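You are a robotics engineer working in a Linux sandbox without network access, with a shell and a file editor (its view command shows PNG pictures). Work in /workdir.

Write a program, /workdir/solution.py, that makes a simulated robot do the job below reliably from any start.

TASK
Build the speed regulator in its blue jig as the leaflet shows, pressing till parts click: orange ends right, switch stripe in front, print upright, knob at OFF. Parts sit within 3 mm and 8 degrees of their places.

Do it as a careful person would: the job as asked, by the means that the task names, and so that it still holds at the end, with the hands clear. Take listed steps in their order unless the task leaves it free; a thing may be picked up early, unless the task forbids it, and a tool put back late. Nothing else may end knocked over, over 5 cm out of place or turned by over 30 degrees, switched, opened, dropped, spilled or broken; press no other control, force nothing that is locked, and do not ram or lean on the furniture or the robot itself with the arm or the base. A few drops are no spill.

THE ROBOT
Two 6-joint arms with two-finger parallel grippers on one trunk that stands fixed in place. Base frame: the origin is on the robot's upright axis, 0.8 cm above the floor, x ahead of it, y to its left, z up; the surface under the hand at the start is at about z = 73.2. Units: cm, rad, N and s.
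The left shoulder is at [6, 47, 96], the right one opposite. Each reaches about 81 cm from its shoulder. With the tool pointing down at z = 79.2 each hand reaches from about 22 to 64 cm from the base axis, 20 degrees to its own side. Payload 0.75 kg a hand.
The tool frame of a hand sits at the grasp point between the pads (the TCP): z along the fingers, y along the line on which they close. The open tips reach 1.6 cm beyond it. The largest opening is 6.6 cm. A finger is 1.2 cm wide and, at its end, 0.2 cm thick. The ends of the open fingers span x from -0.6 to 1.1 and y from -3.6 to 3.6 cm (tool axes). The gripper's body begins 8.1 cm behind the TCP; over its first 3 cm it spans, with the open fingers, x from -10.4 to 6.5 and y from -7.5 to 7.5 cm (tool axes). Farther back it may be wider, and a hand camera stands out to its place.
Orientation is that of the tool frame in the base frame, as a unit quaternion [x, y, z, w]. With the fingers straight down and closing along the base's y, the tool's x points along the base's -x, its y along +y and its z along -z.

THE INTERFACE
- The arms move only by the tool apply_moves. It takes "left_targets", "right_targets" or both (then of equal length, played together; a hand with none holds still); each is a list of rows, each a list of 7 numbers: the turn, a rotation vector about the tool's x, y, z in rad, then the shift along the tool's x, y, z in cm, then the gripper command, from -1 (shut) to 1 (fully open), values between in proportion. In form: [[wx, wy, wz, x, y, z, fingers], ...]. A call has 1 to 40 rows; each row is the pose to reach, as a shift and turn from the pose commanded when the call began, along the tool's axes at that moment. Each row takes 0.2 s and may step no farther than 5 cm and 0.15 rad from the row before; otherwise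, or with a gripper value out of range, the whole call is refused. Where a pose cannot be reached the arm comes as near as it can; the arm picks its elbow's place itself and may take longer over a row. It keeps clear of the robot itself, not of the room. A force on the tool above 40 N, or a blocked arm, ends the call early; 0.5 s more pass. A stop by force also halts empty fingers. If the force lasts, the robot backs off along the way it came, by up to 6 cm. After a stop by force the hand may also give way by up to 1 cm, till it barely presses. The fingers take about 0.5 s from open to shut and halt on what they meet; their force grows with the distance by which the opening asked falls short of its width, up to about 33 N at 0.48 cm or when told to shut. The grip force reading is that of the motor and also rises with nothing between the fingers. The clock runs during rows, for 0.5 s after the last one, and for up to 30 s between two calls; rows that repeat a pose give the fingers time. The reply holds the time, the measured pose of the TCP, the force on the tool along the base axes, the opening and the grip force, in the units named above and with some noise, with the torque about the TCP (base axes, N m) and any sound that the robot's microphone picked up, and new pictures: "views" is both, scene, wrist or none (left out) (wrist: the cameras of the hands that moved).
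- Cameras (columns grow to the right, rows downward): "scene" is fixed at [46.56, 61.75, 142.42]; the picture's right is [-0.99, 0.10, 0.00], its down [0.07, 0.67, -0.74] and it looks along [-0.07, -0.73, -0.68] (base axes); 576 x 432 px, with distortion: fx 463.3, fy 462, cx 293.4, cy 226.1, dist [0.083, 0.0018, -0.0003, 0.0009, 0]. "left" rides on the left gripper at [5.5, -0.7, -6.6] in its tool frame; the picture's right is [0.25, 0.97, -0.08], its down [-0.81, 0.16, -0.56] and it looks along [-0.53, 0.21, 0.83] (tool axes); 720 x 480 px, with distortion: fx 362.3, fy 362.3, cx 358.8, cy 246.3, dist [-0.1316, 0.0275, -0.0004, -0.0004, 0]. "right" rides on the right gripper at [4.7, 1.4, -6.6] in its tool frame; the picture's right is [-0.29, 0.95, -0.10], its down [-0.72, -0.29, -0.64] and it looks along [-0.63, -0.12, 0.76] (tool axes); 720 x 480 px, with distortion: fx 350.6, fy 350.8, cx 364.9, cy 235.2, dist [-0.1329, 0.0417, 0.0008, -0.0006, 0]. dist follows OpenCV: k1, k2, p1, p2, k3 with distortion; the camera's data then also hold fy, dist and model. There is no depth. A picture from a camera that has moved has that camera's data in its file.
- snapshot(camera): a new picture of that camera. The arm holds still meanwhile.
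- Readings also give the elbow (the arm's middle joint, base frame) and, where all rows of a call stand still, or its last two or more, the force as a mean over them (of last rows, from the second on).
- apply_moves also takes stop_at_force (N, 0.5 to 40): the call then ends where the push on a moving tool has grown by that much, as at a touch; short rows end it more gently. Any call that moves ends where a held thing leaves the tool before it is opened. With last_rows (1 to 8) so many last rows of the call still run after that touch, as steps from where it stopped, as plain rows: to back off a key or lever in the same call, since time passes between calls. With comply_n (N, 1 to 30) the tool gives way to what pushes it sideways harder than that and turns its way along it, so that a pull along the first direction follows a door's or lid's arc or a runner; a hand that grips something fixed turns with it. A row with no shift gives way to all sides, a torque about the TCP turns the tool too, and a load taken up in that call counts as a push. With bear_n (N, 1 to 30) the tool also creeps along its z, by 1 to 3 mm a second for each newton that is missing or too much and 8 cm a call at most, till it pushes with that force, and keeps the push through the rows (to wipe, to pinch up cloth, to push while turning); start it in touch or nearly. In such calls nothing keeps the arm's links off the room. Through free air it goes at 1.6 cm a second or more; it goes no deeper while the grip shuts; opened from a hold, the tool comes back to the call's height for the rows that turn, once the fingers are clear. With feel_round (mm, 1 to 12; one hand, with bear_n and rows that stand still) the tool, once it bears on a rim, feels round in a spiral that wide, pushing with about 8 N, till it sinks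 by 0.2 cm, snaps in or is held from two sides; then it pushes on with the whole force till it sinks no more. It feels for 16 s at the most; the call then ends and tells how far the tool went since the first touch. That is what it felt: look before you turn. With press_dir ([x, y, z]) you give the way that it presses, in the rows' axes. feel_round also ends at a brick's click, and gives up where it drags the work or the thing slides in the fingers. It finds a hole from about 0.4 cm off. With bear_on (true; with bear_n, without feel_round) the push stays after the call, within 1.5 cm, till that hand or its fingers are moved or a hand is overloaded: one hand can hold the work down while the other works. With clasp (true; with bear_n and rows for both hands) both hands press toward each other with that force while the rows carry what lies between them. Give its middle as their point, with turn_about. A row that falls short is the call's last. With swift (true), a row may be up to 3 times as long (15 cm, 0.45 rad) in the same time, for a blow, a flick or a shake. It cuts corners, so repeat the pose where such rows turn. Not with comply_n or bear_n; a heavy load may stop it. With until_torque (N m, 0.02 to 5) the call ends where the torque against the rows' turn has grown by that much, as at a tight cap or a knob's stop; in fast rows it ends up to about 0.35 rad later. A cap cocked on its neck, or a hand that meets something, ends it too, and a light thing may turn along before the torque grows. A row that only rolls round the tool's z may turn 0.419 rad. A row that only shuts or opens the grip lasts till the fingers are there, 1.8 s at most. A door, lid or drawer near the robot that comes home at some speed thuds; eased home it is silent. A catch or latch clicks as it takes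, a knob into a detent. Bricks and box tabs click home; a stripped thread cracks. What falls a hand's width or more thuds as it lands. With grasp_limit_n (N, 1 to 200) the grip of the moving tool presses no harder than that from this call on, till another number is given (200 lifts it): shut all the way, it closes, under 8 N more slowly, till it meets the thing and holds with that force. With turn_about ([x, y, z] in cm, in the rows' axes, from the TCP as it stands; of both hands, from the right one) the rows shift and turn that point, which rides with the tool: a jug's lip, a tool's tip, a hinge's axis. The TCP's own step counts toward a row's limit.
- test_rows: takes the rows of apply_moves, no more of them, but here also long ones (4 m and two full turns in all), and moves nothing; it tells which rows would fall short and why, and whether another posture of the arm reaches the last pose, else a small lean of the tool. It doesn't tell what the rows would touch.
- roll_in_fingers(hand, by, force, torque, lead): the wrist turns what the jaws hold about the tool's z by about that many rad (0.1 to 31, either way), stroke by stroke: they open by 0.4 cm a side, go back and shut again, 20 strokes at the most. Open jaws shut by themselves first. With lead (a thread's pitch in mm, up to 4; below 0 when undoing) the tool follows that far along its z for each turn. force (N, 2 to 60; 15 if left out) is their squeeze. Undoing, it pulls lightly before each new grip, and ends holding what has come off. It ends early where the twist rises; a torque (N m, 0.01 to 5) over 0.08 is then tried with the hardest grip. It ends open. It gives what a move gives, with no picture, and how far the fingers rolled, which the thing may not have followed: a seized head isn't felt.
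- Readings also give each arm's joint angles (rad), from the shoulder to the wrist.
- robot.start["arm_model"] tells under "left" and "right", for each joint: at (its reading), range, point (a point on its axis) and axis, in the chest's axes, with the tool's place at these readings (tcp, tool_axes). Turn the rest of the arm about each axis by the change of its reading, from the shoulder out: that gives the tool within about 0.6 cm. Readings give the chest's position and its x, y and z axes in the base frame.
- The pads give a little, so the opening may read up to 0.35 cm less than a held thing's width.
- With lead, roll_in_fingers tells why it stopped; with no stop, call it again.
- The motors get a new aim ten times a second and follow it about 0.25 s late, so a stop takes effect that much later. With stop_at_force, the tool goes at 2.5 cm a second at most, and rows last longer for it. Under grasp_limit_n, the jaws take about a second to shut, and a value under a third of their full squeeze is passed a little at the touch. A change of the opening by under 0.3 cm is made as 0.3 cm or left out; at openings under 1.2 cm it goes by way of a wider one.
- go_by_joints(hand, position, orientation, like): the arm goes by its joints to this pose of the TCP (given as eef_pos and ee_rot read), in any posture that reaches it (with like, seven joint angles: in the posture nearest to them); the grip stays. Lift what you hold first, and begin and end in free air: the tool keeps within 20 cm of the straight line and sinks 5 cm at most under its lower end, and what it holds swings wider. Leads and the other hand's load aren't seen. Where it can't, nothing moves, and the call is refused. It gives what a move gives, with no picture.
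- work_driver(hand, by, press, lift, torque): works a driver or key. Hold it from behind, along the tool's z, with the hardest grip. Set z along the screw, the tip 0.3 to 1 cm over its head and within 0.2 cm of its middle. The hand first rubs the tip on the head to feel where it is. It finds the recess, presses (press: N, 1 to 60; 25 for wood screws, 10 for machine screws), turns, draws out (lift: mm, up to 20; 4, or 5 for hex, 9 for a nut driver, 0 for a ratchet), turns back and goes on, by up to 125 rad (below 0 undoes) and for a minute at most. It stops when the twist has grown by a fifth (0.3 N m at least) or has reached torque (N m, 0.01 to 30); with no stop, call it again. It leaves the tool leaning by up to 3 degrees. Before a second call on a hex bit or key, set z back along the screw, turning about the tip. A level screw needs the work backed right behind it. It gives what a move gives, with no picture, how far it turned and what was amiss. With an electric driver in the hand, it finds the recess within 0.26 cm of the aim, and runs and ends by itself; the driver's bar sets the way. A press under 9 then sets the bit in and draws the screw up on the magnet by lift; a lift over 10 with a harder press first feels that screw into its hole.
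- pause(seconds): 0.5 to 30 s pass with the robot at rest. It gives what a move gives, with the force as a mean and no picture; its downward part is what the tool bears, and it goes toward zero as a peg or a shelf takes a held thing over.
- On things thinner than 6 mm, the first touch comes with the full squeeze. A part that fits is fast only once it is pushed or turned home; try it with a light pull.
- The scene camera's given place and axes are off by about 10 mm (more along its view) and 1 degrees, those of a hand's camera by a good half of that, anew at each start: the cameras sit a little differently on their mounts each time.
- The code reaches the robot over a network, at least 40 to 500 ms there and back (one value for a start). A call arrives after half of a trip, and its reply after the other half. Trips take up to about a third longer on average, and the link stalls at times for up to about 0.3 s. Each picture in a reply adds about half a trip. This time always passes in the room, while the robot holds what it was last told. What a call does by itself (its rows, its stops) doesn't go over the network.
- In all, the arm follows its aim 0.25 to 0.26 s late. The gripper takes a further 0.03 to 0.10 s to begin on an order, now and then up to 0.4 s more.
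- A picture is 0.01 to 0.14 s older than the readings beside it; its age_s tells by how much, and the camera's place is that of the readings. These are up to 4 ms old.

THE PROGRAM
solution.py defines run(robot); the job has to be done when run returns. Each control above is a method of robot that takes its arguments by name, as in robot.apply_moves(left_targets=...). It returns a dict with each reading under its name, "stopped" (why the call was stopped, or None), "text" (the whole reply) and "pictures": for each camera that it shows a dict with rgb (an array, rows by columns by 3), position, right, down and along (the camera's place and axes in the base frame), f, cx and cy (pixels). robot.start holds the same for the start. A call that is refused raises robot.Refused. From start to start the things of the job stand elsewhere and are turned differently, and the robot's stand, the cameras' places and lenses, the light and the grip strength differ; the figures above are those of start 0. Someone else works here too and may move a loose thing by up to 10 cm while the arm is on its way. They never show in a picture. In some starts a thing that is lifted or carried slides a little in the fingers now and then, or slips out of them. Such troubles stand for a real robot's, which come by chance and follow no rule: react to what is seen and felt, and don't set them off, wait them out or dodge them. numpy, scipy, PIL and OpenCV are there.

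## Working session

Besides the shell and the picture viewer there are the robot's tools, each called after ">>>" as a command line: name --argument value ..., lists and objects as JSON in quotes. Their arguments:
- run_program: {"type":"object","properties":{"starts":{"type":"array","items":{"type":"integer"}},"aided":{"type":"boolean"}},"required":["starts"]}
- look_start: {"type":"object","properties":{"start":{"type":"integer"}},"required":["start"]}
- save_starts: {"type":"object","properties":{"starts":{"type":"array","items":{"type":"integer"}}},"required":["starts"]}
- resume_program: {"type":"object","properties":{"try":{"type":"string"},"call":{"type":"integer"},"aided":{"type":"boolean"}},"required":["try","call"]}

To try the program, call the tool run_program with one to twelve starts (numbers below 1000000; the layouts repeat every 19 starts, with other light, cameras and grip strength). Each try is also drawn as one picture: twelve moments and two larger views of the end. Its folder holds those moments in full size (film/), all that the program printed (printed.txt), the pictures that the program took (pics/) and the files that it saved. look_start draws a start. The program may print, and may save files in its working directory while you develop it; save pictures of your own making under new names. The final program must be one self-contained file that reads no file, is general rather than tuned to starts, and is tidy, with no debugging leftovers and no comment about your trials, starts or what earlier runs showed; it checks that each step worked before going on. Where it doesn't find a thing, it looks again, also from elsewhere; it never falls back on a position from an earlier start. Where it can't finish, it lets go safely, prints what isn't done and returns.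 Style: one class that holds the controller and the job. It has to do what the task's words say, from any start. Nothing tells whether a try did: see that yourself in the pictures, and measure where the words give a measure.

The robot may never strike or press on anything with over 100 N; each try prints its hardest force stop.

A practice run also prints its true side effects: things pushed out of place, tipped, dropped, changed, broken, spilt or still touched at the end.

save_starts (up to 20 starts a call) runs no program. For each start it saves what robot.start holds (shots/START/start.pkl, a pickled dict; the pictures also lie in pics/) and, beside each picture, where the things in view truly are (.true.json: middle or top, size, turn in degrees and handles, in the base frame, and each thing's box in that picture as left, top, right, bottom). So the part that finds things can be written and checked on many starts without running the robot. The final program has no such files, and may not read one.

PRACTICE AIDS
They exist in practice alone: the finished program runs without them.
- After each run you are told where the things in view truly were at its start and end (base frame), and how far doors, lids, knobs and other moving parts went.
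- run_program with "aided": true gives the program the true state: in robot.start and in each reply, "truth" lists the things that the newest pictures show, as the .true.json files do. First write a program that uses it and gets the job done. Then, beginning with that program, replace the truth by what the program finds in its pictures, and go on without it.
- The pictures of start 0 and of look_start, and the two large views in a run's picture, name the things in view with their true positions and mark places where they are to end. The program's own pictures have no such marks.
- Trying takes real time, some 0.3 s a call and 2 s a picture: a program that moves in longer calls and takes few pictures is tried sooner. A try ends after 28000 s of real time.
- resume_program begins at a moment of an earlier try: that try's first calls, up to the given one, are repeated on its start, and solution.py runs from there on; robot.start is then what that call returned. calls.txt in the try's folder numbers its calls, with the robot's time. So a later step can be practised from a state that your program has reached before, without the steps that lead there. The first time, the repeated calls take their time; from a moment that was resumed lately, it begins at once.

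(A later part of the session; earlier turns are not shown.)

```bash
cd /workdir; cat src/o_move.py src/p_see.py
```

```text
    # ------------------------------------------------------------ moving

    def listen(self, reply):
        """Notes whether the part in work has been heard to click home or to come out again."""
        heard = str(reply.get("heard"))
        if self.work and self.work.clicks:
            self.work.clicked = "snap" in heard or "click" in heard or (self.work.clicked and "pop" not in heard)
        return reply

    def send(self, arm, aims, opening=None):
        """Plays joint aims as rows; False if the robot ended the move early."""
        arm.opening = arm.opening if opening is None else min(opening, OPEN)
        for first in range(0, len(aims), 40):
            batch = aims[first:first + 40]
            origin = inv(forward(arm.geo, arm.aim)[0])
            rows = [[*map(float, to_six(origin @ forward(arm.geo, q)[0])), float(2 * arm.opening / OPEN - 1)]
                    for q in batch]
            reply = self.listen(self.robot.apply_moves(**{arm.name + "_targets": rows}))
            arm.q, arm.aim = read_joints(arm.geo, reply, arm.name), batch[-1]
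            arm.width, arm.force = reply[arm.name + "_grip_width"], np.array(reply[arm.name + "_force"])
            if reply["stopped"] or "out of reach" in reply["text"]:
                arm.aim = arm.q.copy()
                return False
        return True

    def follow(self, arm, path, opening=None, trust=1.0):
        """Goes along joint angles, aiming ahead of each joint by as much as it trails.

        Where the arm ends tells anew what it has been told; trust is how much that counts."""
        aims, turned = [arm.aim], arm.q
        for q in path:
            moved = np.abs(q - turned) > 0.001
            arm.way, turned = np.where(moved, np.sign(q - turned), arm.way), np.where(moved, q, turned)
            aims += joint_steps(arm.geo, aims[-1], q + trailing(arm.geo, q, arm.way))
        done = self.send(arm, aims[1:] + aims[-1:], opening)
        if done:
            arm.aim = arm.aim + trust * (arm.q + trailing(arm.geo, arm.q, arm.way) - arm.aim)
        return done

    def line(self, arm, start, goal, step=3.0):
        """Joint angles that take the tool straight from the joint angles start to the pose goal."""
        end = self.joints_for(arm, goal)
        a, b = forward(arm.geo, start)[0][:3, 3], forward(arm.geo, end)[0][:3, 3]
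        count = int(max(norm(b - a) / step, np.abs(end - start).max() / 0.11)) + 1
        path = []
        for t in np.arange(1, count) / count:
            q = start + t * (end - start)
            T = forward(arm.geo, q)[0]
            T[:3, 3] = a + t * (b - a)
            straight = backward(arm.geo, T)
            path.append(straight if joint_room(arm.geo, straight) > 0 and np.abs(straight - q).max() < 1 else q)
        return path + [end]

    def obstacles(self, but=None):
        things = [(t.form, self.where(t)) for t in self.things.values() if t is not but and t.frame]
        return things + self.racks + self.leaflets()

    def leaflets(self):
        if self.leaflet is None:
            return []
        x, y, heading = self.leaflet
        return [(LEAFLET, slide(x, y, self.level()) @ spin(z=heading))]

    def clearance(self, arm, poses, opening, but=None, load=None):
        """For each tool pose, the room that is left round the hand and the load's points."""
        points, room = hand_points(opening, arm.mount[:3, 3])
        if load is not None:
            points, room = np.vstack([points, load]), np.append(room, np.zeros(len(load)))
        return (distances(carry_all(poses, points), self.obstacles(but), self.level()) - room).min(-1)

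    def load_points(self, arm):
        """Points over the box of what the hand holds, in the tool frame."""
        if not arm.held:
            return np.zeros((0, 3))
        low, high = arm.held.form.corners.min(0), arm.held.form.corners.max(0)
        ticks = [np.linspace(a, b, int(b - a) + 2) for a, b in zip(low, high)]
        return carry(arm.held.in_hand, list(itertools.product(*ticks)))

    def travel(self, arm, goal, opening=None):
        """Goes up, over whatever is in the way and down to goal, with the other hand out of the way."""
        for other in self.arms:
            if other is not arm:
                self.park(other)
        arm.parked = False
        return self.cross(arm, goal, opening)

    def cross(self, arm, goal, opening):
        here, load = self.tool(arm), self.load_points(arm)
        lowest = [carry(T, [TIP, *load])[:, 2].min() - self.level() for T in (here, goal)]
        routes = []
        for inward, height in itertools.product((0, 6, 12), (3.5, 5, 6.5, 8, 11, 15)):
            up, over = (slide(z=max(height - low, 0)) @ T for low, T in zip(lowest, (here, goal)))
            stops = [slide(x=-inward) @ T for T in (up, over) if inward and T[0, 3] > 45] + [over]
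            rise = self.line(arm, arm.q, up, 1.5)
            across = rise[-1:]
            for T in stops:
                across += self.line(arm, across[-1], T, 2.5)
            dense = np.linspace(across[:-1], across[1:], 3, endpoint=False).reshape(-1, 6)
            poses = np.array([self.tool_chain(arm, q, 0)[0] for q in dense])
            room = self.clearance(arm, poses, arm.width if arm.held else OPEN, arm.held, load).min()
            routes.append((room, rise + across + self.line(arm, across[-1], goal, 1.5)))
            if room > 1.4:
                break
        return self.follow(arm, max(routes, key=lambda route: route[0])[1], opening)

    def station(self, arm, x, y, height, lean=0.0, heading=0.0):
        """A tool pose over the arm's own side of the bench."""
        side = np.sign(arm.geo.shoulder[1])
        return slide(x, side * y, self.level() + height) @ spin(z=side * heading) @ spin(y=np.pi - lean)

    def park(self, arm):
        if not arm.parked:
            arm.parked = self.cross(arm, self.station(arm, 30, 42, 24), OPEN)

    def descend(self, arm, goal, point, tolerance, opening=None):
        """Comes down to goal, every joint from one side, till the tool's point is within tolerance sideways.

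        False if something is in the way."""
        end, top = self.joints_for(arm, goal), self.joints_for(arm, slide(z=1.2) @ goal)
        top = end - np.sign(end - top) * np.maximum(np.abs(end - top), RUN_UP)
        deeper = 0.0
        for attempt in range(8):
            trust = max(1 / (attempt + 1.6), 0.3)
            if not self.follow(arm, [top, top, *np.linspace(top, end, 5)], opening, trust) or self.work.clicked:
                return False
            miss = carry(self.tool(arm), point) - carry(goal, point)
            if attempt and miss[2] > 0.25 and miss[2] + deeper > 1:
                return False
            if norm(miss * (1, 1, 0.25)) < tolerance * (1 + attempt / 6) and miss[2] < 0.4:
                break
            deeper += trust * miss[2]
        return True

    def rise(self, arm, height):
        return self.follow(arm, self.line(arm, arm.q, slide(z=height) @ self.tool(arm), 0.6))

    def nudge(self, arm, shift, step=0.25):
        """Carries the aim on by a short shift (base axes); against a stop the arm presses only lightly."""
        change = self.joints_for(arm, slide(*shift) @ self.tool(arm)) - arm.q
        count = int(norm(np.array(shift)) / step) + 1
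        return self.send(arm, [arm.aim + change * min(k / count, 1) for k in range(1, count + 2)])

    def lower(self, arm, depth):
        """Sinks by depth in short stages, ending at the first one that the tool doesn't follow."""
        stages = int(depth / 0.5) + 1
        for _ in range(stages):
            before = carry(self.tool(arm), TIP)[2]
            if not self.nudge(arm, -UP * depth / stages) or before - carry(self.tool(arm), TIP)[2] < 0.45 * depth / stages:
                break

    def grip(self, arm, opening):
        return self.send(arm, [arm.aim] * 4, opening)

    def lead_for(self, arm, point, force):
        """How far beyond the joints their aims must lie for the tool's point to press with a force (base axes)."""
        T, _, motions = self.tool_chain(arm, arm.q, 0)
        joints = motions[:, 6:12].T
        return (np.cross(joints[:, :3], carry(T, point)) + joints[:, 3:]) @ force / 100 / STIFFNESS

    def press(self, arm, point, most):
        """Presses straight down, ever harder, till something has clicked or the force reads most."""
        lead, force = self.lead_for(arm, point, -UP), 0.0
        while not self.work.clicked and norm(arm.force) < most and force < 1.6 * most:
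            more = np.clip((most - norm(arm.force)) / 2, 3, 7)
            force += more
            if not self.send(arm, [arm.aim + lead * more * share for share in (0.5, 1, 1)]):
                break

    def relax(self, arm):
        """Takes the push off, leaving the arm where it is."""
        arm.way = arm.way * (PRESS_REACH == 0)
        self.send(arm, list(np.linspace(arm.aim, arm.q + trailing(arm.geo, arm.q, arm.way), 4)))

    # ------------------------------------------------------------ seeing

    def picture(self, arm):
        view = as_view(self.listen(self.robot.snapshot(camera=arm.name))["pictures"][arm.name])
        q = backward(arm.geo, view.given @ inv(arm.told_mount))
        view.shot = Record(arm=arm, q=q, torques=weight_torques(*forward(arm.geo, q)),
                           at=self.unknowns([0.0015] * 3 + [0.025] * 3))
        view.fingers, view.paper = fingers(arm.width), paper_map(view)
        return self.refresh(view)

    def refresh(self, view):
        """Brings a view's camera up to date with the map."""
        view.camera = self.camera_chain(view.shot)[0]
        view.up = view.camera[2, :3]
        view.blinds = [(view.fingers, inv(view.shot.arm.mount))]
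        view.blinds += [(form, inv(view.camera) @ W) for form, W in self.leaflets()]
        return view

    def bodies(self, view, but):
        """The known things that may show in a view, as (shape, pose in its camera)."""
        shown = []
        for thing in self.things.values():
            if thing is not but and thing.state != "lost":
                T = inv(view.camera) @ self.where(thing)
                if T[2, 3] > 1 and (np.abs(T[:2, 3]) - 2 * thing.radius < 0.6 * T[2, 3] * view.size / view.f).all():
                    shown.append((thing.form, T))
        return shown

    def track(self, view, thing):
        """Measures a thing where the map expects it: True if it is there, False if not, None if hidden."""
        T, at, motions = self.seen_from(self.refresh(view).shot, thing.frame)
        if T[2, 3] < 3:
            return None
        known = self.bodies(view, thing)
        others = [*view.blinds, *known]
        line = outline(view, thing.form, T, others, most=150)
        if len(line.points) * line.spacing < (50 if thing.small else 150):
            return None
        spread = 4 * motions @ self.covariance[np.ix_(at, at)] @ motions.T + np.linalg.inv(certainty(0.01, 0.06))
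        sway = edge_errors(view, line, T, 0)[1]
        reach = min(1.5 * np.sqrt(np.einsum("ni,ij,nj->n", sway, spread, sway).max()), 70)
        starts = [T] + ([S for _, S in shifts(view, thing.form, T, reach, others)] if reach > 6 else [])
        reaches = (14, 8, 5, 3, 2) if reach > 20 and not thing.small else (5, 3, 2, 2)
        fit = max((refine(view, thing.form, S, np.linalg.inv(spread), others, reaches, T) for S in starts),
                  key=lambda fit: fit.score * np.sqrt(fit.length))
        fit.agreement, fit.shown = agreement(view, thing.form, fit.T, known)
        thing.fit = fit
        if ((fit.score > 0.35 and fit.score * fit.agreement > 0.4 * LEAST_MERIT[thing.name] and fit.shown > 0.25)
                or (fit.score > (0.7 if thing.state == "loose" and fit.agreement < 0.5 else 0.5) and fit.length > 200)):
            self.note(view.shot, thing, fit)
            if reach > 8:
                self.solve(2, 0.5)
            return True
        return False if fit.shown > 0.5 and fit.agreement < 0.3 else None

    def track_load(self, view):
        """Measures how the held part sits in the fingers; False if that is no longer known exactly.

        The picture tells little about a small part, so it is taken to sit as it was gripped till it moves."""
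        arm, part = view.shot.arm, view.shot.arm.held
        if part.small and part.gripped:
            part.in_hand = part.gripped.in_hand
        T, to_pad = inv(arm.mount) @ part.in_hand, inv(part.in_hand) @ PAD
        if part.small and part.gripped and unmoved(view, part.gripped.view, part.form, T):
            return True
        rolling = np.diag([0, 0, 0.01 * (part.turns > 4), 0, 0, 0])
        steady, sliding = (np.linalg.inv(adjoint(to_pad) @ np.diag(np.square(sigma)) @ adjoint(to_pad).T + rolling)
                           for sigma in ((0.01, 0.015, 0.01, 0.05, 0.02, 0.04), (0.03, 0.2, 0.03, 0.25, 0.04, 0.3)))
        others = [*view.blinds, *self.bodies(view, part)]
        if part.small and not part.gripped:
            fit, priors = refine(view, part.form, T, steady, others, (4, 3, 2, 2)), [steady]
        else:
            turned = [T @ to_pad @ spin(y=angle) @ inv(to_pad) for angle in np.arange(-0.36, 0.4, 0.12)]
            starts = sorted((s for S in turned for s in shifts(view, part.form, S, 30, others, 1)), key=lambda s: -s[0])
            fits = [refine(view, part.form, S, sliding, others, (5, 3, 2, 2), T) for _, S in [(0, T), *starts[:2]]]
            fit, priors = max(fits, key=lambda fit: fit.score * np.sqrt(fit.length)), [steady, sliding]
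        part.fit = fit
        if fit.score < 0.25:
            return False
        root, bias = evidence(fit, part.radius)
        errors = root @ to_six(inv(T) @ fit.T) - bias
        for prior in priors:
            change = np.linalg.solve(root.T @ root + prior, root.T @ errors)
            if errors @ (errors - root @ change) < 20:
                break
        part.in_hand = part.in_hand @ to_pose(change)
        return not (part.small and part.gripped)

    def lay(self, thing, W):
        """Enters a thing in the map as lying near the pose W."""
        if thing is self.jig:
            thing.frame = self.frame(self.table, slide(*W[:2, 3]) @ spin(z=yaw_of(W)), (0, 0, 1, 10, 10, 0))
            thing.state = "fitted"
        else:
            thing.frame, thing.state = self.frame(None, W, (0.15,) * 3 + (3,) * 3), "loose"

    def ground(self, part):
        """Ties a part that lies flat on the table or on a rack to that level."""
        W, frame = levelled(self.where(part), 0.2 / part.radius), part.frame
        upward, foot = np.abs(W[2, :3]) > 1 - 1e-6, lowest(part, W) - self.level()
        on_jig = self.jig.frame and norm(W[:2, 3] - self.where(self.jig)[:2, 3]) < self.jig.radius
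        for height in (0, RACK_HEIGHT) if part.racked and not on_jig else (0,):
            if not frame.parent and upward.any() and abs(foot - height) < 0.4:
                frame.parent, frame.nominal = self.table, slide(z=height - foot - self.level()) @ W
                self.x[frame.at] = 0
                self.sigma[frame.at] = *np.where(upward, 0.2, 0.002), *np.where(upward, 0.06 if height else 0.01, 3)
                self.solve()

    def settle(self):
        """Enters the fitted parts anew at their seats, where each has a little play."""
        for part in self.things.values():
            if part.state == "fitted" and part is not self.jig:
                base = self.things[part.base]
                part.frame = self.frame(base.frame, self.nearest_seat(part), (0.002, 0.002, 0.012, 0.04, 0.04, 0.02))

    def find(self, thing, views, faces=None, least=0.0):
        """Looks for a thing all over these views and enters it in the map, if it has the least merit."""
        fits = [fit for view in views for fit in
                search(self.refresh(view), thing, self.level(), self.bodies(view, thing), faces or thing.faces)]
        for fit in fits:
            fit.merit *= 0.75 ** sum(norm(fit.W[:2, 3] - place) < 2.5 for place in thing.false_finds)
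            fit.merit *= distances(carry(fit.W, [thing.size * UP / 2]), self.racks, -np.inf)[0] > 0
        best = thing.fit = max(fits, key=lambda fit: fit.merit, default=None)
        if not best or best.merit < max(least, LEAST_MERIT[thing.name]):
            return False
        self.lay(thing, best.W)
        self.note(best.view.shot, thing, best)
        self.solve(3, 0.5)
        thing.sure = False
        self.read_markings(best.view, thing, best.T)
        for view in sorted(views, key=lambda v: norm(v.camera[:3, 3] - best.view.camera[:3, 3]))[1:]:
            self.track(view, thing)
        self.solve()
        self.ground(thing)
        return True

    def read_markings(self, view, thing, T):
        """Turns a thing, seen at T, in the map the way that its markings show; False if they don't tell."""
        known, turn, plain = self.bodies(view, thing), np.eye(4), True
        if thing.rolls:
            tops = [(view.camera @ T @ roll)[:3, 2] for roll in thing.rolls]
            thing.prints += [(top, print_on_top(view, thing, T @ roll, [*view.blinds, *known]))
                             for top, roll in zip(tops, thing.rolls)]
            scores = np.array([sum(seen for face, seen in thing.prints if face @ top > 0.8) for top in tops])
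            best = np.argmax(scores - 0.15 * np.arange(len(tops)))
            turn, plain = thing.rolls[best], scores[best] > 0.5
        if not thing.either_way and thing.name != "board" and (view.camera @ T @ turn)[2, 2] > 0.7:
            turns = [spin(z=2 * np.pi * k / thing.turns) for k in range(thing.turns)]
            about, margin = best_turn(view, thing.form, T @ turn, turns, known)
            turn, plain = (turn @ about, plain) if margin > 0.2 else (turn, False)
        if not np.allclose(turn, np.eye(4)):
            fit = refine(view, thing.form, T @ turn, certainty(0.05, 0.3), [*view.blinds, *known], (5, 3, 2, 2))
            self.lay(thing, self.where(thing) @ turn)
            self.note(view.shot, thing, fit)
            self.solve()
        return plain

    def sweep(self, arms, interest):
        """Brings one of the arms to where most of the interest (one weight for each place of FIELD) is in sight."""
        choices = []
        for arm in arms:
            lens = as_view(self.robot.start["pictures"][arm.name])
            blinds = [(fingers(OPEN - 0.6), inv(arm.mount) @ slide(z=0.4))]
            stations = itertools.product((30, 38, 46, 54), (6, 16, 26, 36), [23], (-0.15, 0.1), (-0.5, 0, 0.5))
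            poses = np.array([self.station(arm, *station) for station in stations])
            free = (joint_room(arm.geo, self.joints_for(arm, poses)) > 0.05) & (self.clearance(arm, poses, OPEN) > 2)
            here = self.tool(arm)
            for T in poses[free]:
                points = carry(inv(T @ arm.mount), FIELD + self.level() * UP)
                rays = rays_to(points)
                sight = in_picture(lens, rays, 25) & (norm(rays) < 1.5) & (cast(rays, blinds)[0] < 0)
                sight = sight * np.clip((56 - norm(points)) / 20, 0, 0.85)
                choices.append((interest @ sight * (1 - norm(T[:3, 3] - here[:3, 3]) / 200), arm, T, sight))
        _, arm, T, sight = max(choices, key=lambda choice: choice[0])
        interest *= 1 - sight
        self.travel(arm, T, OPEN)
        return arm

    def survey(self):
        """Looks over the bench with both hands: for the fingers, the leaflet, the jig and the parts."""
        views = []
        for arm in self.arms:
            outward = FIELD[:, 1] * np.sign(arm.geo.shoulder[1])
            interest = np.interp(outward, (-20, -5, 35, 48), (0, 1, 1, 0.2))
            own = [self.picture(self.sweep([arm], interest)) for _ in range(5)]
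            arm.mount = inv(max((find_fingers(v, arm.width, arm.told_mount) for v in own), key=lambda f: f.score).T)
            views += own
        self.leaflet = find_leaflet([self.refresh(v) for v in views], self.level(), (70, 0, -np.pi / 2), (16, 40, 0.7))
        for name, least in LEAST_MERIT.items():
            thing = self.things[name]
            thing.sure = self.find(thing, views, thing.faces[:1], least * (1.4 if thing.small else 1))
            if thing.racked and thing.sure and self.where(thing)[2, 3] > self.level() + RACK_HEIGHT / 2:
                W = self.where(thing)
                self.racks.append((rack(thing.size[0]), slide(*W[:2, 3], self.level()) @ spin(z=yaw_of(W))))
        for part in self.parts:
            if part.small and not part.sure:
                self.find(part, views)
        self.leaflet = find_leaflet([self.refresh(v) for v in views], self.level(), self.leaflet, (6, 10, 0.2))

    def hunt(self, thing):
        """Looks for a lost thing, first round the place where it was last, then all over the bench."""
        interest, views = 0.02 + np.exp(-np.square(norm(FIELD[:, :2] - thing.last_seen) / 11)), []
        for attempt in range(18):
            if attempt in (0, 2, 4, 8):
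                arm = self.vantage(np.append(thing.last_seen, self.level() + 2), UP, 18, views)
            else:
                arm = self.sweep(self.arms, interest)
            views.append(self.look(arm, thing)[0])
            if self.find(thing, views[-1:]):
                return
        raise RuntimeError(f"the {thing.name} is nowhere to be seen")

    def vantage(self, point, facing, distance, views):
        """Brings a hand's camera to about that distance from a point, on the facing side, apart from earlier views."""
        choices = []
        for arm in self.arms:
            eye = arm.mount[:3, 3]
            poses = np.array([slide(*point) @ spin(z=heading) @ spin(y=np.pi + lean)
                              @ slide(*-eye - unit(TIP - eye) * (distance + more))
                              for heading in np.arange(0, 6.2, 0.35) for lean in np.arange(-0.6, 0.5, 0.2)
                              for more in (0, 3)])
            sights = unit((poses @ arm.mount)[:, :3, 3] - point)
            cost = 0.02 * self.strain(arm, poses) - np.minimum(sights @ facing, 0.8) + 0.15 * arm.parked
            cost += sum(np.exp(10 * (sights @ unit(view.camera[:3, 3] - point) - 1)) for view in views)
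            cost += 2 * np.maximum(1.5 - self.clearance(arm, poses, OPEN), 0) + np.resize([0, 0.05], len(poses))
            choices.append((cost.min(), arm, poses[cost.argmin()]))
        cost, arm, T = min(choices, key=lambda choice: choice[0])
        if cost == np.inf:
            return self.sweep(self.arms, np.exp(-norm(FIELD[:, :2] - point[:2]) / 3))
        self.travel(arm, T, OPEN)
        return arm

    def examine(self, part):
        """Looks at a part from close by and from several sides, till it is plain how it lies or that it isn't there."""
        views = []
        while not part.sure:
            W, frame = self.where(part), part.frame
            arm = self.vantage(carry(W, part.size * UP / 2), W[:3, 2], 12 + part.radius, views)
            view, found = self.look(arm, part)
            if self.find(part, [view], least=part.fit.score * part.fit.agreement + 0.05 if found else 0) or found:
                plain = self.read_markings(view, part, self.seen_from(view.shot, part.frame)[0])
                for earlier in views if part.frame is not frame else ():
                    self.track(earlier, part)
                self.solve()
                self.ground(part)
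                part.sure = len(views) > 2 or (plain and bool(views or part.frame.parent))
            elif found is False or views:
                part.false_finds.append(W[:2, 3])
                part.frame, part.state, part.prints = None, "lost", []
                return
            views.append(view)

    def lose(self, thing):
        thing.last_seen, thing.false_finds = self.where(thing)[:2, 3], []
        thing.frame, thing.state, thing.prints = None, "lost", []

    def look(self, arm, part):
        """Measures the work in the jig and a part in a new picture; tells what came of the part."""
        view = self.picture(arm)
        found = part.state == "held" and self.track_load(view)
        for thing in self.things.values():
            if thing.state == "fitted" and (not thing.small or thing.name == part.base):
                self.track(view, thing)
        if part.state == "loose":
            found = self.track(view, part)
        self.solve()
        return view, found
```

```bash
cd /workdir; cat src/q_plan.py src/r_job.py src/z_run.py
```

```text
    # ------------------------------------------------------------ choosing hand, hold and way

    def strain(self, arm, poses, beyond=0.0):
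        """How awkward tool poses are for an arm; infinite where it can't take them and rise from them.

        beyond tells how much farther the joints' aims should be able to go."""
        q, risen = self.joints_for(arm, poses), self.joints_for(arm, slide(z=7) @ poses)
        room = np.minimum(joint_room(arm.geo, q + beyond / 3), joint_room(arm.geo, risen))
        spare = np.minimum(joint_room(arm.geo, q + beyond), room)
        lean = np.arccos(np.clip(-poses[..., 2, 2], -1, 1))
        sight = poses[..., 2, :3] @ unit(TIP - arm.mount[:3, 3])
        cost = ((lean / 0.45) ** 2 + 0.4 / np.minimum(sight, -0.2) ** 2 + 0.1 * np.abs(q[..., 5]) + 0.2 * q[..., 3] ** 2
                + np.where(spare > 0, 0.01 / (np.abs(spare) + 0.01), 1 - 150 * spare))
        for T in arm.setbacks:
            cost = cost + 2 * np.exp(-np.square((poses - T) * (1.5, 1.5, 1.5, 0.4)).sum((-2, -1)))
        return np.where((room > 0) & body_clear(poses, self.level()), cost, np.inf)

    def effort(self, arm, part, W, options, gaps, beyond=0.0, taking=False):
        """The strain of each hold on a part at W, raised where the fingers, parted by gaps, are cramped."""
        poses = W @ np.array([hold.before if taking else hold.T for hold in options])
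        widths = np.array([hold.width for hold in options])
        cost = self.strain(arm, poses, beyond) + [hold.cost for hold in options]
        for width in set(widths[cost < np.inf]):
            some = (widths == width) & (cost < np.inf)
            room = np.min([self.clearance(arm, poses[some], min(width + gap, OPEN), part) for gap in gaps], 0)
            cost[some] += np.where(room > 0.02, 0.1 / np.clip(room, 0.02, 0.5), np.inf)
        return cost

    def seats(self, part):
        """A part's poses, when fitted, in the frame of the thing that it goes on."""
        return [part.seat, part.seat @ spin(z=np.pi)] if part.either_way else [part.seat]

    def nearest_seat(self, part):
        lies = inv(self.where(self.things[part.base])) @ self.where(part)
        return max(self.seats(part), key=lambda seat: seat[:3, 0] @ lies[:3, 0])

    def off_seat(self, part):
        """How far a part is from its seat: turn and shift."""
        return to_six(inv(self.where(self.things[part.base]) @ self.nearest_seat(part)) @ self.where(part))

    def push_for(self, part):
        """The best arm and pose to press on a part with the fingertips, if there is any."""
        options, found, W = [], [], self.where(self.things[part.base]) @ part.seat @ slide(z=0.15)
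        for heading, lean in itertools.product(np.arange(24) * np.pi / 12, np.radians(np.arange(-40, 41, 5))):
            T = spin(z=heading) @ spin(y=np.pi + lean)
            point = TIP - (np.clip(5 * T[2, 0], -0.45, 0.45), 0, 0)
            options.append(Record(T=slide(z=part.push) @ T @ slide(*-point), point=point, width=part.straddle, cost=0))
        for arm in self.arms:
            cost = self.effort(arm, part, W, options, [0], 1.8 * PRESS_REACH)
            if cost.min() < np.inf:
                found.append(Record(cost=cost.min(), arm=arm, hold=options[cost.argmin()]))
        return min(found, key=lambda push: push.cost, default=None)

    def free_places(self, part):
        """Poses on the bare table where a part can be put down and taken again, and how cramped each is."""
        places = np.array(list(itertools.product(np.arange(27 + part.radius, 56, 2.5), np.arange(-30, 31, 2.5),
                                                 [self.level()])))
        around = np.array([(r * np.cos(a), r * np.sin(a), 0.3) for a in np.arange(0, 6.2, 0.4)
                           for r in (part.radius / 2, part.radius + 1)])
        room = distances(places[:, None] + around, self.obstacles(part), -np.inf).min(1)
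        headings = np.arange(12) * np.pi / 6
        stops = [slide(*place) @ spin(z=heading) for place in places[room > 1] for heading in headings]
        return np.array(stops), np.repeat(0.5 / room[room > 1], len(headings))

    def spare_place(self, arm, W):
        """A handy place to put the held part down as it lies at W, near there but not there."""
        part = arm.held
        stops, cramp = self.free_places(part)
        stops = stops @ as_laid(part, W)
        away = norm(stops[:, :2, 3] - W[:2, 3])
        cost = self.strain(arm, stops @ inv(part.in_hand)) + cramp + away / 20 + 5 * (away < 5)
        best = stops[np.argsort(cost)[:40]]
        room = self.clearance(arm, best @ inv(part.in_hand), min(part.width + TAKING_GAP, OPEN), part)
        return best[np.argmax(np.minimum(room, 0.05))]

    def fitting(self, arm, part, seat, options):
        """The effort of pressing a part into a seat with each of these holds."""
        return self.effort(arm, part, self.where(self.things[part.base]) @ seat, options, (0, LEAVING_GAP), PRESS_REACH)

    def onward(self, part, stops):
        """The effort still to come for a part that stands at each of the stops, and for one lying on its side there."""
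        options, standing, lying = holds(part, np.eye(4)), np.full(len(stops), 30.0), np.full(len(stops), 70.0)
        slanted = stops @ slide(z=0.5) @ spin(y=np.pi - RIGHTING / 2) @ slide(*-TIP)
        for arm in self.arms:
            for seat in self.seats(part):
                cost = self.fitting(arm, part, seat, options)
                for k in np.argsort(cost)[:6]:
                    standing = np.minimum(standing, cost[k] + 0.6 * self.strain(arm, stops @ options[k].T))
            if not upright(self.where(part)):
                cramped = self.clearance(arm, slanted, part.size[1] + TAKING_GAP, part) < 0.05
                lying = np.minimum(lying, 40 + self.strain(arm, slanted) + 20 * cramped)
        return standing, lying

    def plan(self, part, gap, tilts):
        """The best next move of a loose part: straight to its seat, or to a stop on the table for a new hold.

        A toppled part is set on its foot, nearly upright so that it tips the rest of the way, or else
        laid where a hand can do that. There is no plan if the fingers, parted by gap, can't get at it."""
        W = levelled(self.where(part))
        options, plans = holds(part, W, tilts), []
        stops, cramp = self.free_places(part)
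        standing, lying = self.onward(part, stops)
        for arm in self.arms:
            taking = 0.6 * self.effort(arm, part, W, options, [gap], taking=True)
            for seat in self.seats(part) if upright(W) else ():
                cost = taking + self.fitting(arm, part, seat, options)
                plans.append(Record(cost=cost.min(), arm=arm, hold=options[cost.argmin()], seat=seat, stop=None))
            handy = np.argsort(taking)[:np.isfinite(taking).sum()]
            for k, turn in itertools.product(*((handy[:60], [0]) if upright(W) else (handy, (0, -RIGHTING, RIGHTING)))):
                face = as_laid(part, levelled(W, 1) @ pose(options[k].T[:3, 1] * turn))
                cost = (taking[k] + 0.6 * self.strain(arm, stops @ face @ options[k].T) + cramp + 1.5
                        + (standing if upright(face) else lying * (1 - min(round(face[2, 2]), 0))))
                plans += [Record(cost=cost[i], arm=arm, hold=options[k], seat=None, stop=stops[i] @ face)
                          for i in np.argsort(cost)[:30:6]]
        for plan in sorted(plans, key=lambda plan: plan.cost):
            if plan.cost < np.inf and (plan.stop is None
                                       or self.effort(plan.arm, part, plan.stop, [plan.hold], [TAKING_GAP]) < np.inf):
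                return Record(**vars(plan), gap=gap)
        return None


    # ------------------------------------------------------------ the job

    def inspect(self, arm, part):
        """Measures a loose part from above it; True if it lies as the map had it."""
        before = self.where(part)
        view, found = self.look(arm, part)
        if not found:
            self.lose(part)
            self.find(part, [view])
            return False
        self.read_markings(view, part, part.fit.T)
        self.ground(part)
        change = to_six(inv(before) @ self.where(part))
        part.sure = norm(change[:2]) < 0.15
        return norm(change[:3]) < 0.15 and norm(change[3:]) < 1

    def take(self, part, plan):
        """Picks a part up; False if it is not where it was or does not come along."""
        arm, hold = plan.arm, plan.hold

        def above(rise):
            return slide(z=rise) @ levelled(self.where(part)) @ hold.before

        back = slide(*5 * unit(arm.mount[:3, 3] - TIP))
        if not (self.travel(arm, above(3) @ back, OPEN) and self.inspect(arm, part)):
            return False
        self.follow(arm, self.line(arm, arm.q, above(2.3), 1.0), hold.width + TAKING_GAP + 1)
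        if not self.inspect(arm, part):
            return False
        if not self.descend(arm, above(0.4), TIP, 0.13, hold.width + plan.gap):
            self.rise(arm, 3)
            return False
        self.nudge(arm, (0, 0, carry(above(0), TIP)[2] - carry(self.tool(arm), TIP)[2]))
        miss = to_six(inv(above(0) @ PAD) @ self.tool(arm) @ PAD) * (0, 1, 0, 1, 0, 1)
        self.grip(arm, 0)
        if not -0.4 < arm.width - hold.width < 0.2:
            self.grip(arm, hold.width + plan.gap)
            self.rise(arm, 3)
            return False
        part.in_hand, part.width, part.gripped = PAD @ inv(hold.T @ PAD @ to_pose(miss)), hold.width, None
        part.sure, part.prints = tilt_of(self.where(part)) < 0.3, []
        part.frame, part.state, part.holder, arm.held = None, "held", arm, part
        view = self.picture(arm)
        self.track_load(view)
        part.gripped = Record(view=view, in_hand=part.in_hand)
        self.rise(arm, 1.5)
        return self.holding(arm)

    def holding(self, arm):
        """Whether a part is still between the fingers; if not, it counts as lost and they free what they have met."""
        part = arm.held
        if part and arm.width < max(part.width - 0.6, 0.08):
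            self.lose(part)
            arm.held = None
            self.grip(arm, part.width + LEAVING_GAP)
            self.rise(arm, 3)
        return bool(arm.held)

    def bring(self, arm, seat):
        """Brings the held part to just above where it meets the guides of a seat on its base.

        False if it slides or slips on the way, or if something is in the way."""
        part = arm.held

        def target():
            return self.where(self.things[part.base]) @ seat

        def above(rise):
            return slide(z=part.entry + rise) @ target() @ inv(part.in_hand)

        if norm(self.off_seat(part)[3:]) > 3 and not self.travel(arm, above(1.8)):
            return False
        tolerance = 0.055 if part.small else 0.07
        for attempt in range(6):
            if not (self.holding(arm) and self.look(arm, part)[1]):
                return False
            miss = to_six(inv(target()) @ self.where(part))
            if attempt and norm(miss[3:5]) < tolerance * (1.2 + attempt / 3) and norm(miss[:3]) < 0.04:
                return True
            if not self.descend(arm, above(0.35), part.in_hand[:3, 3], tolerance):
                break
        return False

    def let_go(self, arm, gap, W):
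        """Opens the fingers and draws them up off the part, which is then taken to lie at W."""
        part = arm.held
        self.relax(arm)
        self.grip(arm, part.width + gap)
        arm.held = None
        part.frame, part.state = self.frame(None, W, (0.04,) * 3 + (0.12,) * 3), "loose"
        part.last_seen, part.false_finds = W[:2, 3], []
        self.rise(arm, part.height + 0.5)

    def put_down(self, arm, stop):
        """Sets the held part on the table, at stop if that works, else at another free place."""
        part = arm.held

        def above(rise):
            return slide(z=rise) @ stop @ inv(part.in_hand)

        def height():
            return lowest(part, self.where(part)) - self.level()

        for attempt in range(3):
            arrived = self.travel(arm, above(2))
            for _ in range(4):
                if not self.holding(arm):
                    return
                self.look(arm, part)
                if not arrived or (height() < 1.3 and norm(to_six(inv(stop) @ self.where(part))[:3]) < 0.1):
                    break
                arrived = self.descend(arm, above(0.8), TIP, 0.4)
            if arrived:
                self.lower(arm, height() + 0.3)
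                if height() < 0.9:
                    break
            stop = self.spare_place(arm, stop)
        if self.holding(arm):
            W = levelled(self.where(part), 0.4)
            self.let_go(arm, TAKING_GAP, slide(z=self.level() - lowest(part, W)) @ W)

    def fit(self, arm, seat):
        """Lowers the held part into its seat, feeling about if it stands on a rim, and presses it home.

        If that fails, the part goes back to the table for a new look and a new hold."""
        part = arm.held
        for attempt, (x, y) in enumerate(FEELING):
            brought = self.bring(arm, slide(x, y) @ seat)
            if brought:
                self.insert(arm, firmly=attempt > 0 or not part.small)
            if not self.holding(arm):
                return
            if part.clicked or (brought and self.in_place(part)):
                self.let_go(arm, LEAVING_GAP, self.where(part))
                self.check(arm, part)
                return
            if not brought:
                break
            self.relax(arm)
            arm.setbacks.append(self.tool(arm))
            self.rise(arm, 1.5)
        else:
            part.sure = False
        self.set_aside(arm)

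    def insert(self, arm, firmly):
        """Lowers the held part till it stops, urges it past the rim if told so, and presses it once it has sunk in."""
        part = arm.held
        self.lower(arm, self.off_seat(part)[5] + 0.2)
        if self.holding(arm) and (part.name != "knob" or self.track_load(self.picture(arm))):
            if firmly and norm(self.off_seat(part)[3:5]) < 0.2:
                self.press(arm, PAD[:3, 3], 15)
            if part.clicks and self.off_seat(part)[5] < SUNK:
                self.press(arm, PAD[:3, 3], 31)

    def set_aside(self, arm):
        if self.holding(arm):
            self.put_down(arm, self.spare_place(arm, levelled(self.where(arm.held), 1)))

    def check(self, arm, part):
        """Looks where a part is that the fingers have just left."""
        self.follow(arm, self.line(arm, arm.q, self.tool(arm) @ slide(z=-3)), OPEN)
        if self.look(arm, part)[1] is False and not part.clicked:
            self.lose(part)

    def press_home(self, part):
        """Presses a part that sits in its place with the fingertips till it clicks."""
        push = self.push_for(part)
        if not push:
            return
        arm, base = push.arm, self.things[part.base]

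        def above(rise):
            return slide(z=rise) @ self.where(base) @ part.seat @ push.hold.T

        self.travel(arm, above(part.height - part.push + 2), OPEN)
        self.look(arm, part)
        self.grip(arm, part.straddle)
        if self.descend(arm, above(0.7), push.hold.point, 0.08):
            self.lower(arm, 0.8)
            self.press(arm, push.hold.point, 38)
            self.relax(arm)
        self.rise(arm, part.height - part.push + 1)
        self.check(arm, part)

    def in_place(self, part):
        off = self.off_seat(part)
        return part.clicked or (norm(off[:2]) < 0.12 and abs(off[2]) < 0.08 and norm(off[3:5]) < 0.25 and off[5] < SUNK)

    def move_on(self, part):
        """Takes a loose part to its seat, or to a stop on the way there."""
        plan = (self.plan(part, TAKING_GAP, TILTS if part.name == "cover" else TILTS[:1])
                or self.plan(part, TIGHT_GAP, TILTS))
        if not plan:
            raise RuntimeError(f"no hand can get at the {part.name}")
        T = self.where(part) @ plan.hold.before
        if not self.take(part, plan):
            plan.arm.setbacks.append(T)
        elif plan.stop is None:
            self.fit(plan.arm, plan.seat)
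        else:
            self.put_down(plan.arm, plan.stop)
            plan.arm.setbacks.append(plan.stop @ plan.hold.T)

    def assemble(self, part):
        """Does whatever is next for a part till it sits in its place and, if it is one that clicks, has clicked."""
        self.work, urges = part, [self.press_home, self.press_home, self.move_on, self.press_home] * part.clicks
        for _ in range(30):
            if part.state == "lost":
                self.hunt(part)
            elif not (part.sure or part.clicked):
                self.examine(part)
            elif not self.in_place(part):
                self.move_on(part)
            elif urges and not part.clicked:
                urges.pop(0)(part)
            else:
                part.state = "fitted"
                self.settle()
                for arm in self.arms:
                    arm.setbacks = []
                return
        raise RuntimeError(f"the {part.name} does not go into its place")

    def withdraw(self):
        """Puts down whatever is still held and takes both hands clear of the work."""
        for arm, step in itertools.product(self.arms, (self.set_aside, self.park)):
            try:
                step(arm)
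            except (Exception, self.robot.Refused) as trouble:
                print(f"The {arm.name} hand could not withdraw as planned: {trouble}")

    def build(self):
        try:
            self.survey()
            if self.jig.state == "lost":
                self.hunt(self.jig)
            for part in self.parts:
                self.assemble(part)
        except (Exception, self.robot.Refused) as trouble:
            print(f"Cannot go on: {trouble}")
        self.withdraw()
        missing = [f"the {part.name} is not fitted" if part.state != "fitted" else f"the {part.name} did not click"
                   for part in self.parts if part.state != "fitted" or part.clicks != part.clicked]
        print("Not done: " + "; ".join(missing) if missing else "The speed regulator is built.")


def run(robot):
    RegulatorBuilder(robot).build()
```

```bash
cd /workdir; cat dev/ed.py dev/rec.py dev/dbg.py dev/drops.py dev/sm.sh dev/st.py; cat dev/fin.py; ls runs | head -80; df -h . | tail -1
```

```text
def sub(p,*pairs):
    p='/workdir/'+(p if '/' in p else 'src/'+p)+'.py'; s=open(p).read()
    for a,b in zip(pairs[::2],pairs[1::2]):
        assert s.count(a)==1,(p,a,s.count(a)); s=s.replace(a,b)
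    open(p,'w').write(s)
def redef(p,name,new):
    """replaces the function or method of that name"""
    import re
    p='/workdir/'+(p if '/' in p else 'src/'+p)+'.py'; s=open(p).read()
    m=re.search(r'^( *)def %s\(.*\n(?:\n*\1 .*\n)*'%name,s,re.M); assert m,name
    end=m.end()
    if not new: end+=len(re.match(r'\n*',s[end:]).group())
    open(p,'w').write(s[:m.start()]+new.lstrip('\n')+s[end:])
# ---- dev: record replies
import pickle as _pk, time as _tm, traceback as _tb
np.set_printoptions(precision=3, suppress=True, linewidth=170)
class Recorder:
    def __init__(s, robot):
        s.r=robot; s.start=robot.start; s.Refused=robot.Refused; s.f=open('log.pkl','wb'); s.n=0; s.keep('start',{},robot.start); s.truth={}
    def keep(s,name,kw,rep):
        r=dict(rep); r['pictures']={h:dict(c,rgb=cv2.imencode('.png',c['rgb'])[1]) for h,c in rep.get('pictures',{}).items()}
        _pk.dump((name,kw,r),s.f); s.f.flush(); s.last=rep
    def __getattr__(s,name):
        def call(**kw):
            rep=getattr(s.r,name)(**kw); s.n+=1; s.keep(name,kw,rep)
            for t in rep.get('truth') or []: s.truth[t['name']]=t
            return rep
        return call
# ---- dev: tracing
import sys as _sys
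def _f(v,n=2): return '['+' '.join(('%.*f'%(n,x)).replace('0.','.') if abs(x)<1 and n else '%.*f'%(n,x) for x in np.ravel(v))+']'
def _six(T): s=to_six(T) if np.ndim(T)==2 else T; return _f(np.degrees(s[:3]),1)+_f(s[3:])
MERITS=[]; _search=search
def search(*a):
    r=_search(*a); MERITS.extend(f.merit for f in r); return r
class Traced(RegulatorBuilder):
    out=None; cur=None; rng=None; dropped=(); hook=None; keeping=True; ramp=None; ended=False
    def say(s,*a):
        if s.out is None: s.out=open('trace.txt','w')
        print(s.robot.n,*a,file=s.out,flush=True)
    def rel(s,arm):
        p=arm.held or s.cur
        if p and s.things[p.base].frame:
            if arm.held: o=s.off_seat(p); return _six(o) if norm(o[3:5])<3 else 'z %.2f'%(s.where(p)[2,3]-s.level())
            t=carry(inv(s.where(s.things[p.base])@p.seat)@s.tool(arm),TIP)
            if norm(t[:2])<6: return 'tip'+_f(t)
        return 'tipz %.2f'%(carry(s.tool(arm),TIP)[2]-s.level())
    def send(s,arm,aims,opening=None):
        p=arm.held; who=_sys._getframe(1).f_code.co_name
        if DROPS and p and who=='follow' and p.name not in s.dropped and len(s.dropped)<DROPS[1]:
            if s.rng is None: s.rng=np.random.default_rng(int(1e4*abs(np.sum(s.robot.start['pictures']['left']['position']))))
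            hit=np.flatnonzero(s.rng.random(len(aims))<DROPS[0].get(p.name[:2],0))
            if len(hit):
                s.dropped=s.dropped+(p.name,); r=min(hit[0],32); aims=list(aims[:r+3]); aims+=aims[-1:]*(r+8-len(aims))
                R=s.robot; call=R.__getattr__('apply_moves')
                def loose(**kw):
                    for row in list(kw.values())[0][r:r+5]: row[6]=min(2*(p.width+.8)/OPEN-1,1)
                    return call(**kw)
                R.apply_moves=loose; super().send(arm,aims,opening); del R.apply_moves
                s.say('   !! TESTDROP row',r,s.rel(arm),'w',arm.width); return False
        if s.robot.n>1100 and not s.ended: s.ended=True; raise RuntimeError('dev limit')
        t0=carry(s.tool(arm),TIP); ok=super().send(arm,aims,opening); rep=s.robot.last
        extra={k:v for k,v in rep.items() if not k.startswith(('left','right','chest','time_s','stopped','text','truth','pictures','stops so far'))}
        if extra or rep['stopped']: s.say('   !!',rep['stopped'],extra,'w',arm.width)
        who=_sys._getframe(1).f_code.co_name
        if who=='press': s.ramp.append('%.0f/%.2f'%(norm(arm.force),carry(s.tool(arm),TIP)[2]-s.z0))
        elif who not in('follow','relax'): s.say('   ',who,s.rel(arm),_f(carry(s.tool(arm),TIP)-t0) if who=='nudge' else '','F',_f(arm.force,0),'w',arm.width)
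        return ok
    def press(s,arm,*a):
        s.ramp=[]; s.z0=carry(s.tool(arm),TIP)[2]; r=super().press(arm,*a); s.say('  press',s.work.clicked,' '.join(s.ramp).replace('0.','.'),s.rel(arm),_f(arm.force,0)); return r
    def track(s,view,thing):
        thing.fit=None; T0=s.seen_from(view.shot,thing.frame)[0]; r=super().track(view,thing); f=thing.fit
        if f and s.cur: s.say('  track' if thing is s.cur or not r or norm(to_six(inv(T0)@f.T)[3:5])>.12 else '  .track',thing.name[:6],r,'%.2f %.2f %.2f'%(f.score,f.agreement,f.shown),_six(inv(T0)@f.T))
        if s.hook: s.hook(view,thing,T0,r)
        return r
    def track_load(s,view):
        arm=view.shot.arm; p=arm.held; H=p.in_hand; p.fit=None; DRIFT[2]=0; r=super().track_load(view); T0=inv(arm.mount)@H
        s.say('  load' if r else '  SLID',*(('%.2f'%p.fit.score,_six(inv(T0)@p.fit.T),'->',_six(inv(H)@p.in_hand)) if p.fit else ()),_f(DRIFT,1) if DRIFT[2] else '')
        if not p.fit: p.fit=Record(T=T0,score=1)
        if s.hook: s.hook(view,p,T0,r)
        return r
    def read_markings(s,view,thing,T):
        fr=thing.frame; r=super().read_markings(view,thing,T)
        if s.cur and (not r or fr is not thing.frame): s.say('  marks',r,_f([x[1] for x in thing.prints[-len(thing.rolls):]],1),'turned' if fr is not thing.frame else '')
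        return r
    def find(s,thing,views,*a,**k):
        del MERITS[:]; r=super().find(thing,views,*a,**k); s.merit=max(MERITS,default=0); s.say(' find' if s.cur or not r else ' .find',thing.name[:6],r,'%.2f'%s.merit,s.lies(thing) if r else ''); return r
    def lies(s,t):
        W=s.where(t); return 'at'+_f(carry(W,(0,0,t.height/2))-s.level()*UP)+' up'+_f(W[2,:3])+' z'+_f(W[:2,2])+' yaw %.0f'%np.degrees(yaw_of(W))
    def examine(s,part):
        s.keep(); s.cur=part; super().examine(part); s.say(' EXAMINED',s.lies(part) if part.frame else 'lost',s.true(part))
    def hunt(s,part):
        s.keep(); s.cur=part; super().hunt(part)
    def true(s,t):
        for n,v in s.robot.truth.items():
            if t.name in n: return 'TRUE'+_f(np.array(v['centre'])-(0,0,s.level()),1)+' yaw %s tilt %s'%(v.get('yaw'),v.get('tilt'))
        return ''
    def assemble(s,part):
        if part.state=='fitted': return
        try: super().assemble(part)
        except Exception: _tb.print_exc(file=_sys.stdout); s.say('GIVEUP'); raise
    def survey(s):
        if s.jig.frame: return
        super().survey(); s.say('survey level %.2f'%s.level(),'jig',_six(s.where(s.jig)),'leaflet',_f(s.leaflet))
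    def keep(s):
        for t in s.things.values(): t.gripped=None
        if s.keeping: _pk.dump({k:v for k,v in vars(s).items() if k not in('robot','out')},open('state_%d.pkl'%s.robot.n,'wb'))
    def plan(s,part,*a):
        s.keep(); s.cur=part; p=super().plan(part,*a)
        if not p: return s.say('NO PLAN',part.name,s.lies(part))
        W=s.where(part); a=p.hold.T
        s.say('PLAN',part.name,s.lies(part),p.arm.name,'cost %.1f w %.1f lean %.0f'%(p.cost,p.hold.width,np.degrees(np.arcsin((W@a)[2,0]))),'seat' if p.stop is None else 'stop '+_f(p.stop[:2,3],0)+' up'+_f(p.stop[2,:3])); return p
    def press_home(s,part):
        s.keep(); s.cur=part; p=s.push_for(part); s.say('PUSH',part.name,p and p.arm.name,p and 'lean %.0f'%np.degrees(np.arcsin(p.hold.T[2,0]))); return super().press_home(part)
    def holding(s,arm):
        p=arm.held; r=super().holding(arm)
        if p and not r: s.say('  DROPPED',p.name)
        return r
    def check(s,arm,part):
        r=super().check(arm,part); s.say(' CHECK',part.name,r,part.clicked,_six(s.off_seat(part)) if part.state!='lost' else 'lost'); return r
    def descend(s,arm,goal,point,*a,**k):
        n=s.robot.n; r=super().descend(arm,goal,point,*a,**k); s.say('  descend x%d'%(s.robot.n-n),'' if r else 'BLOCKED',_f(carry(s.tool(arm),point)-carry(goal,point))); return r
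RESUME=None
DROPS=None
def run(robot):
    t=_tm.time(); R=Recorder(robot)
    if RESUME:
        b=Traced.__new__(Traced); vars(b).update(_pk.load(open(RESUME[0]+'/state_%d.pkl'%RESUME[1],'rb'))); b.robot=R; R.n=RESUME[1]; R.start=_pk.load(open(RESUME[0]+'/log.pkl','rb'))[2]
        R.start['pictures']={h:dict(c,rgb=cv2.imdecode(c['rgb'],1)) for h,c in R.start['pictures'].items()}
        for k in PARTS: vars(b.things[k.name]).update(vars(k))
    else: b=Traced(R)
    try: b.build()
    finally: print('real %.0f cpu %.0f clicks %d'%(_tm.time()-t,_tm.process_time(),sum(t.clicked for t in b.things.values())))
DROPS=(dict(ye=.008,re=.008,bl=.008,sw=.008,kn=.01,co=.005,bo=.003,ba=.003),4)
#!/bin/bash
# sm.sh RUNPREFIX: one-line-per-event summary of troubles
for d in /workdir/runs/$1_*; do echo "== $(basename $d) $(tail -1 $d/printed.txt | cut -c1-90)"; awk '/PLAN/{p=$3} /SLID|DROP|BLOCK|PUSH| find|stopped|pop|thud|lost/{ if($2=="SLID"&&last==p"SLID") next; last=p $2; print p": "substr($0,1,125)} /PLAN/{last=""}' $d/trace.txt | head -${2:-12}; done
"""helper: a builder (current source) at a saved state of a run, replaying from there"""
from eng2 import *
def at_state(r,n):
    R=Replay(r); b=RegulatorBuilder.__new__(RegulatorBuilder)
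    vars(b).update(pickle.load(open(rundir(r)+'/state_%d.pkl'%n,'rb'))); b.robot=R; R.n=n
    for k in (JIG,*PARTS): vars(b.things[k.name]).update(vars(k)); vars(b.things[k.name]).setdefault("false_finds",[])
    b.jig,*b.parts=b.things.values(); vars(b).setdefault("work",None)
    return b
def pic_at(b,n):
    R=b.robot
    for k in range(1,n):
        if R.L[k][0]=='apply_moves':
            for a in b.arms:
                if a.name+'_targets' in R.L[k][1]: a.last=k
    for a in b.arms:
        if hasattr(a,'last'): rep=R.L[a.last][2]; a.q=read_joints(a.geo,rep,a.name); a.width=rep[a.name+'_grip_width']
    R.n=n-1; hand=R.L[n][1]['camera']
    return b.picture(b.arms[hand=='right'])
"""fin.py PREFIX: last truth of each part against the backplate"""
from eng2 import *
for r in sorted(os.listdir('../runs')):
    if any(r.startswith(p) for p in sys.argv[1:]):
        L=load(r); T={}; snaps=0; hs=set()
        for c in L:
            for t in c[2].get('truth') or []: T[t['name']]=t
            if c[2].get('heard'): snaps+='snap' in c[2]['heard']; hs.add((c[0][:4],c[2]['heard']))
        g=lambda k:[t for n,t in T.items() if k in n][0]; B=g('backplate'); s=''
        for p in PARTS[1:]:
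            t=g(p.name); d=spin(z=-np.radians(B['yaw']))[:3,:3]@(np.array(t['centre'])-B['centre']); per=180 if p.either_way else 360
            s+=' %s %.1f %.1f %.1f %d;'%(p.name[:2],d[0]-p.seat[0,3],d[1],d[2],(t['yaw']-B['yaw']+per/2)%per-per/2)
        print(r[-3:],len(L),'t %.0f'%L[-1][2]['time_s'] if 'time_s' in L[-1][2] else '',snaps,s.replace('-0.0','0').replace('0.0','0').replace('0.','.'),[h for h in hs if h!=('appl','snap')] or '')
019_start0
020_start0
021_start19
021_start26
021_start27
022_start27
023_start13
023_start18
023_start4
023_start6
024_start200
024_start201
024_start202
024_start203
024_start204
024_start205
024_start206
024_start207
024_start208
024_start209
024_start210
024_start211
025_start212
025_start213
025_start214
025_start215
025_start216
025_start217
025_start218
025_start219
025_start220
025_start221
025_start222
025_start223
026_start224
026_start225
026_start226
026_start227
026_start228
026_start229
026_start230
026_start231
026_start232
026_start233
026_start234
026_start235
027_start236
027_start237
027_start238
027_start239
027_start240
027_start241
027_start242
027_start243
027_start244
027_start245
027_start246
027_start251
/dev/vda        252G   18G   64G  22% /
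```

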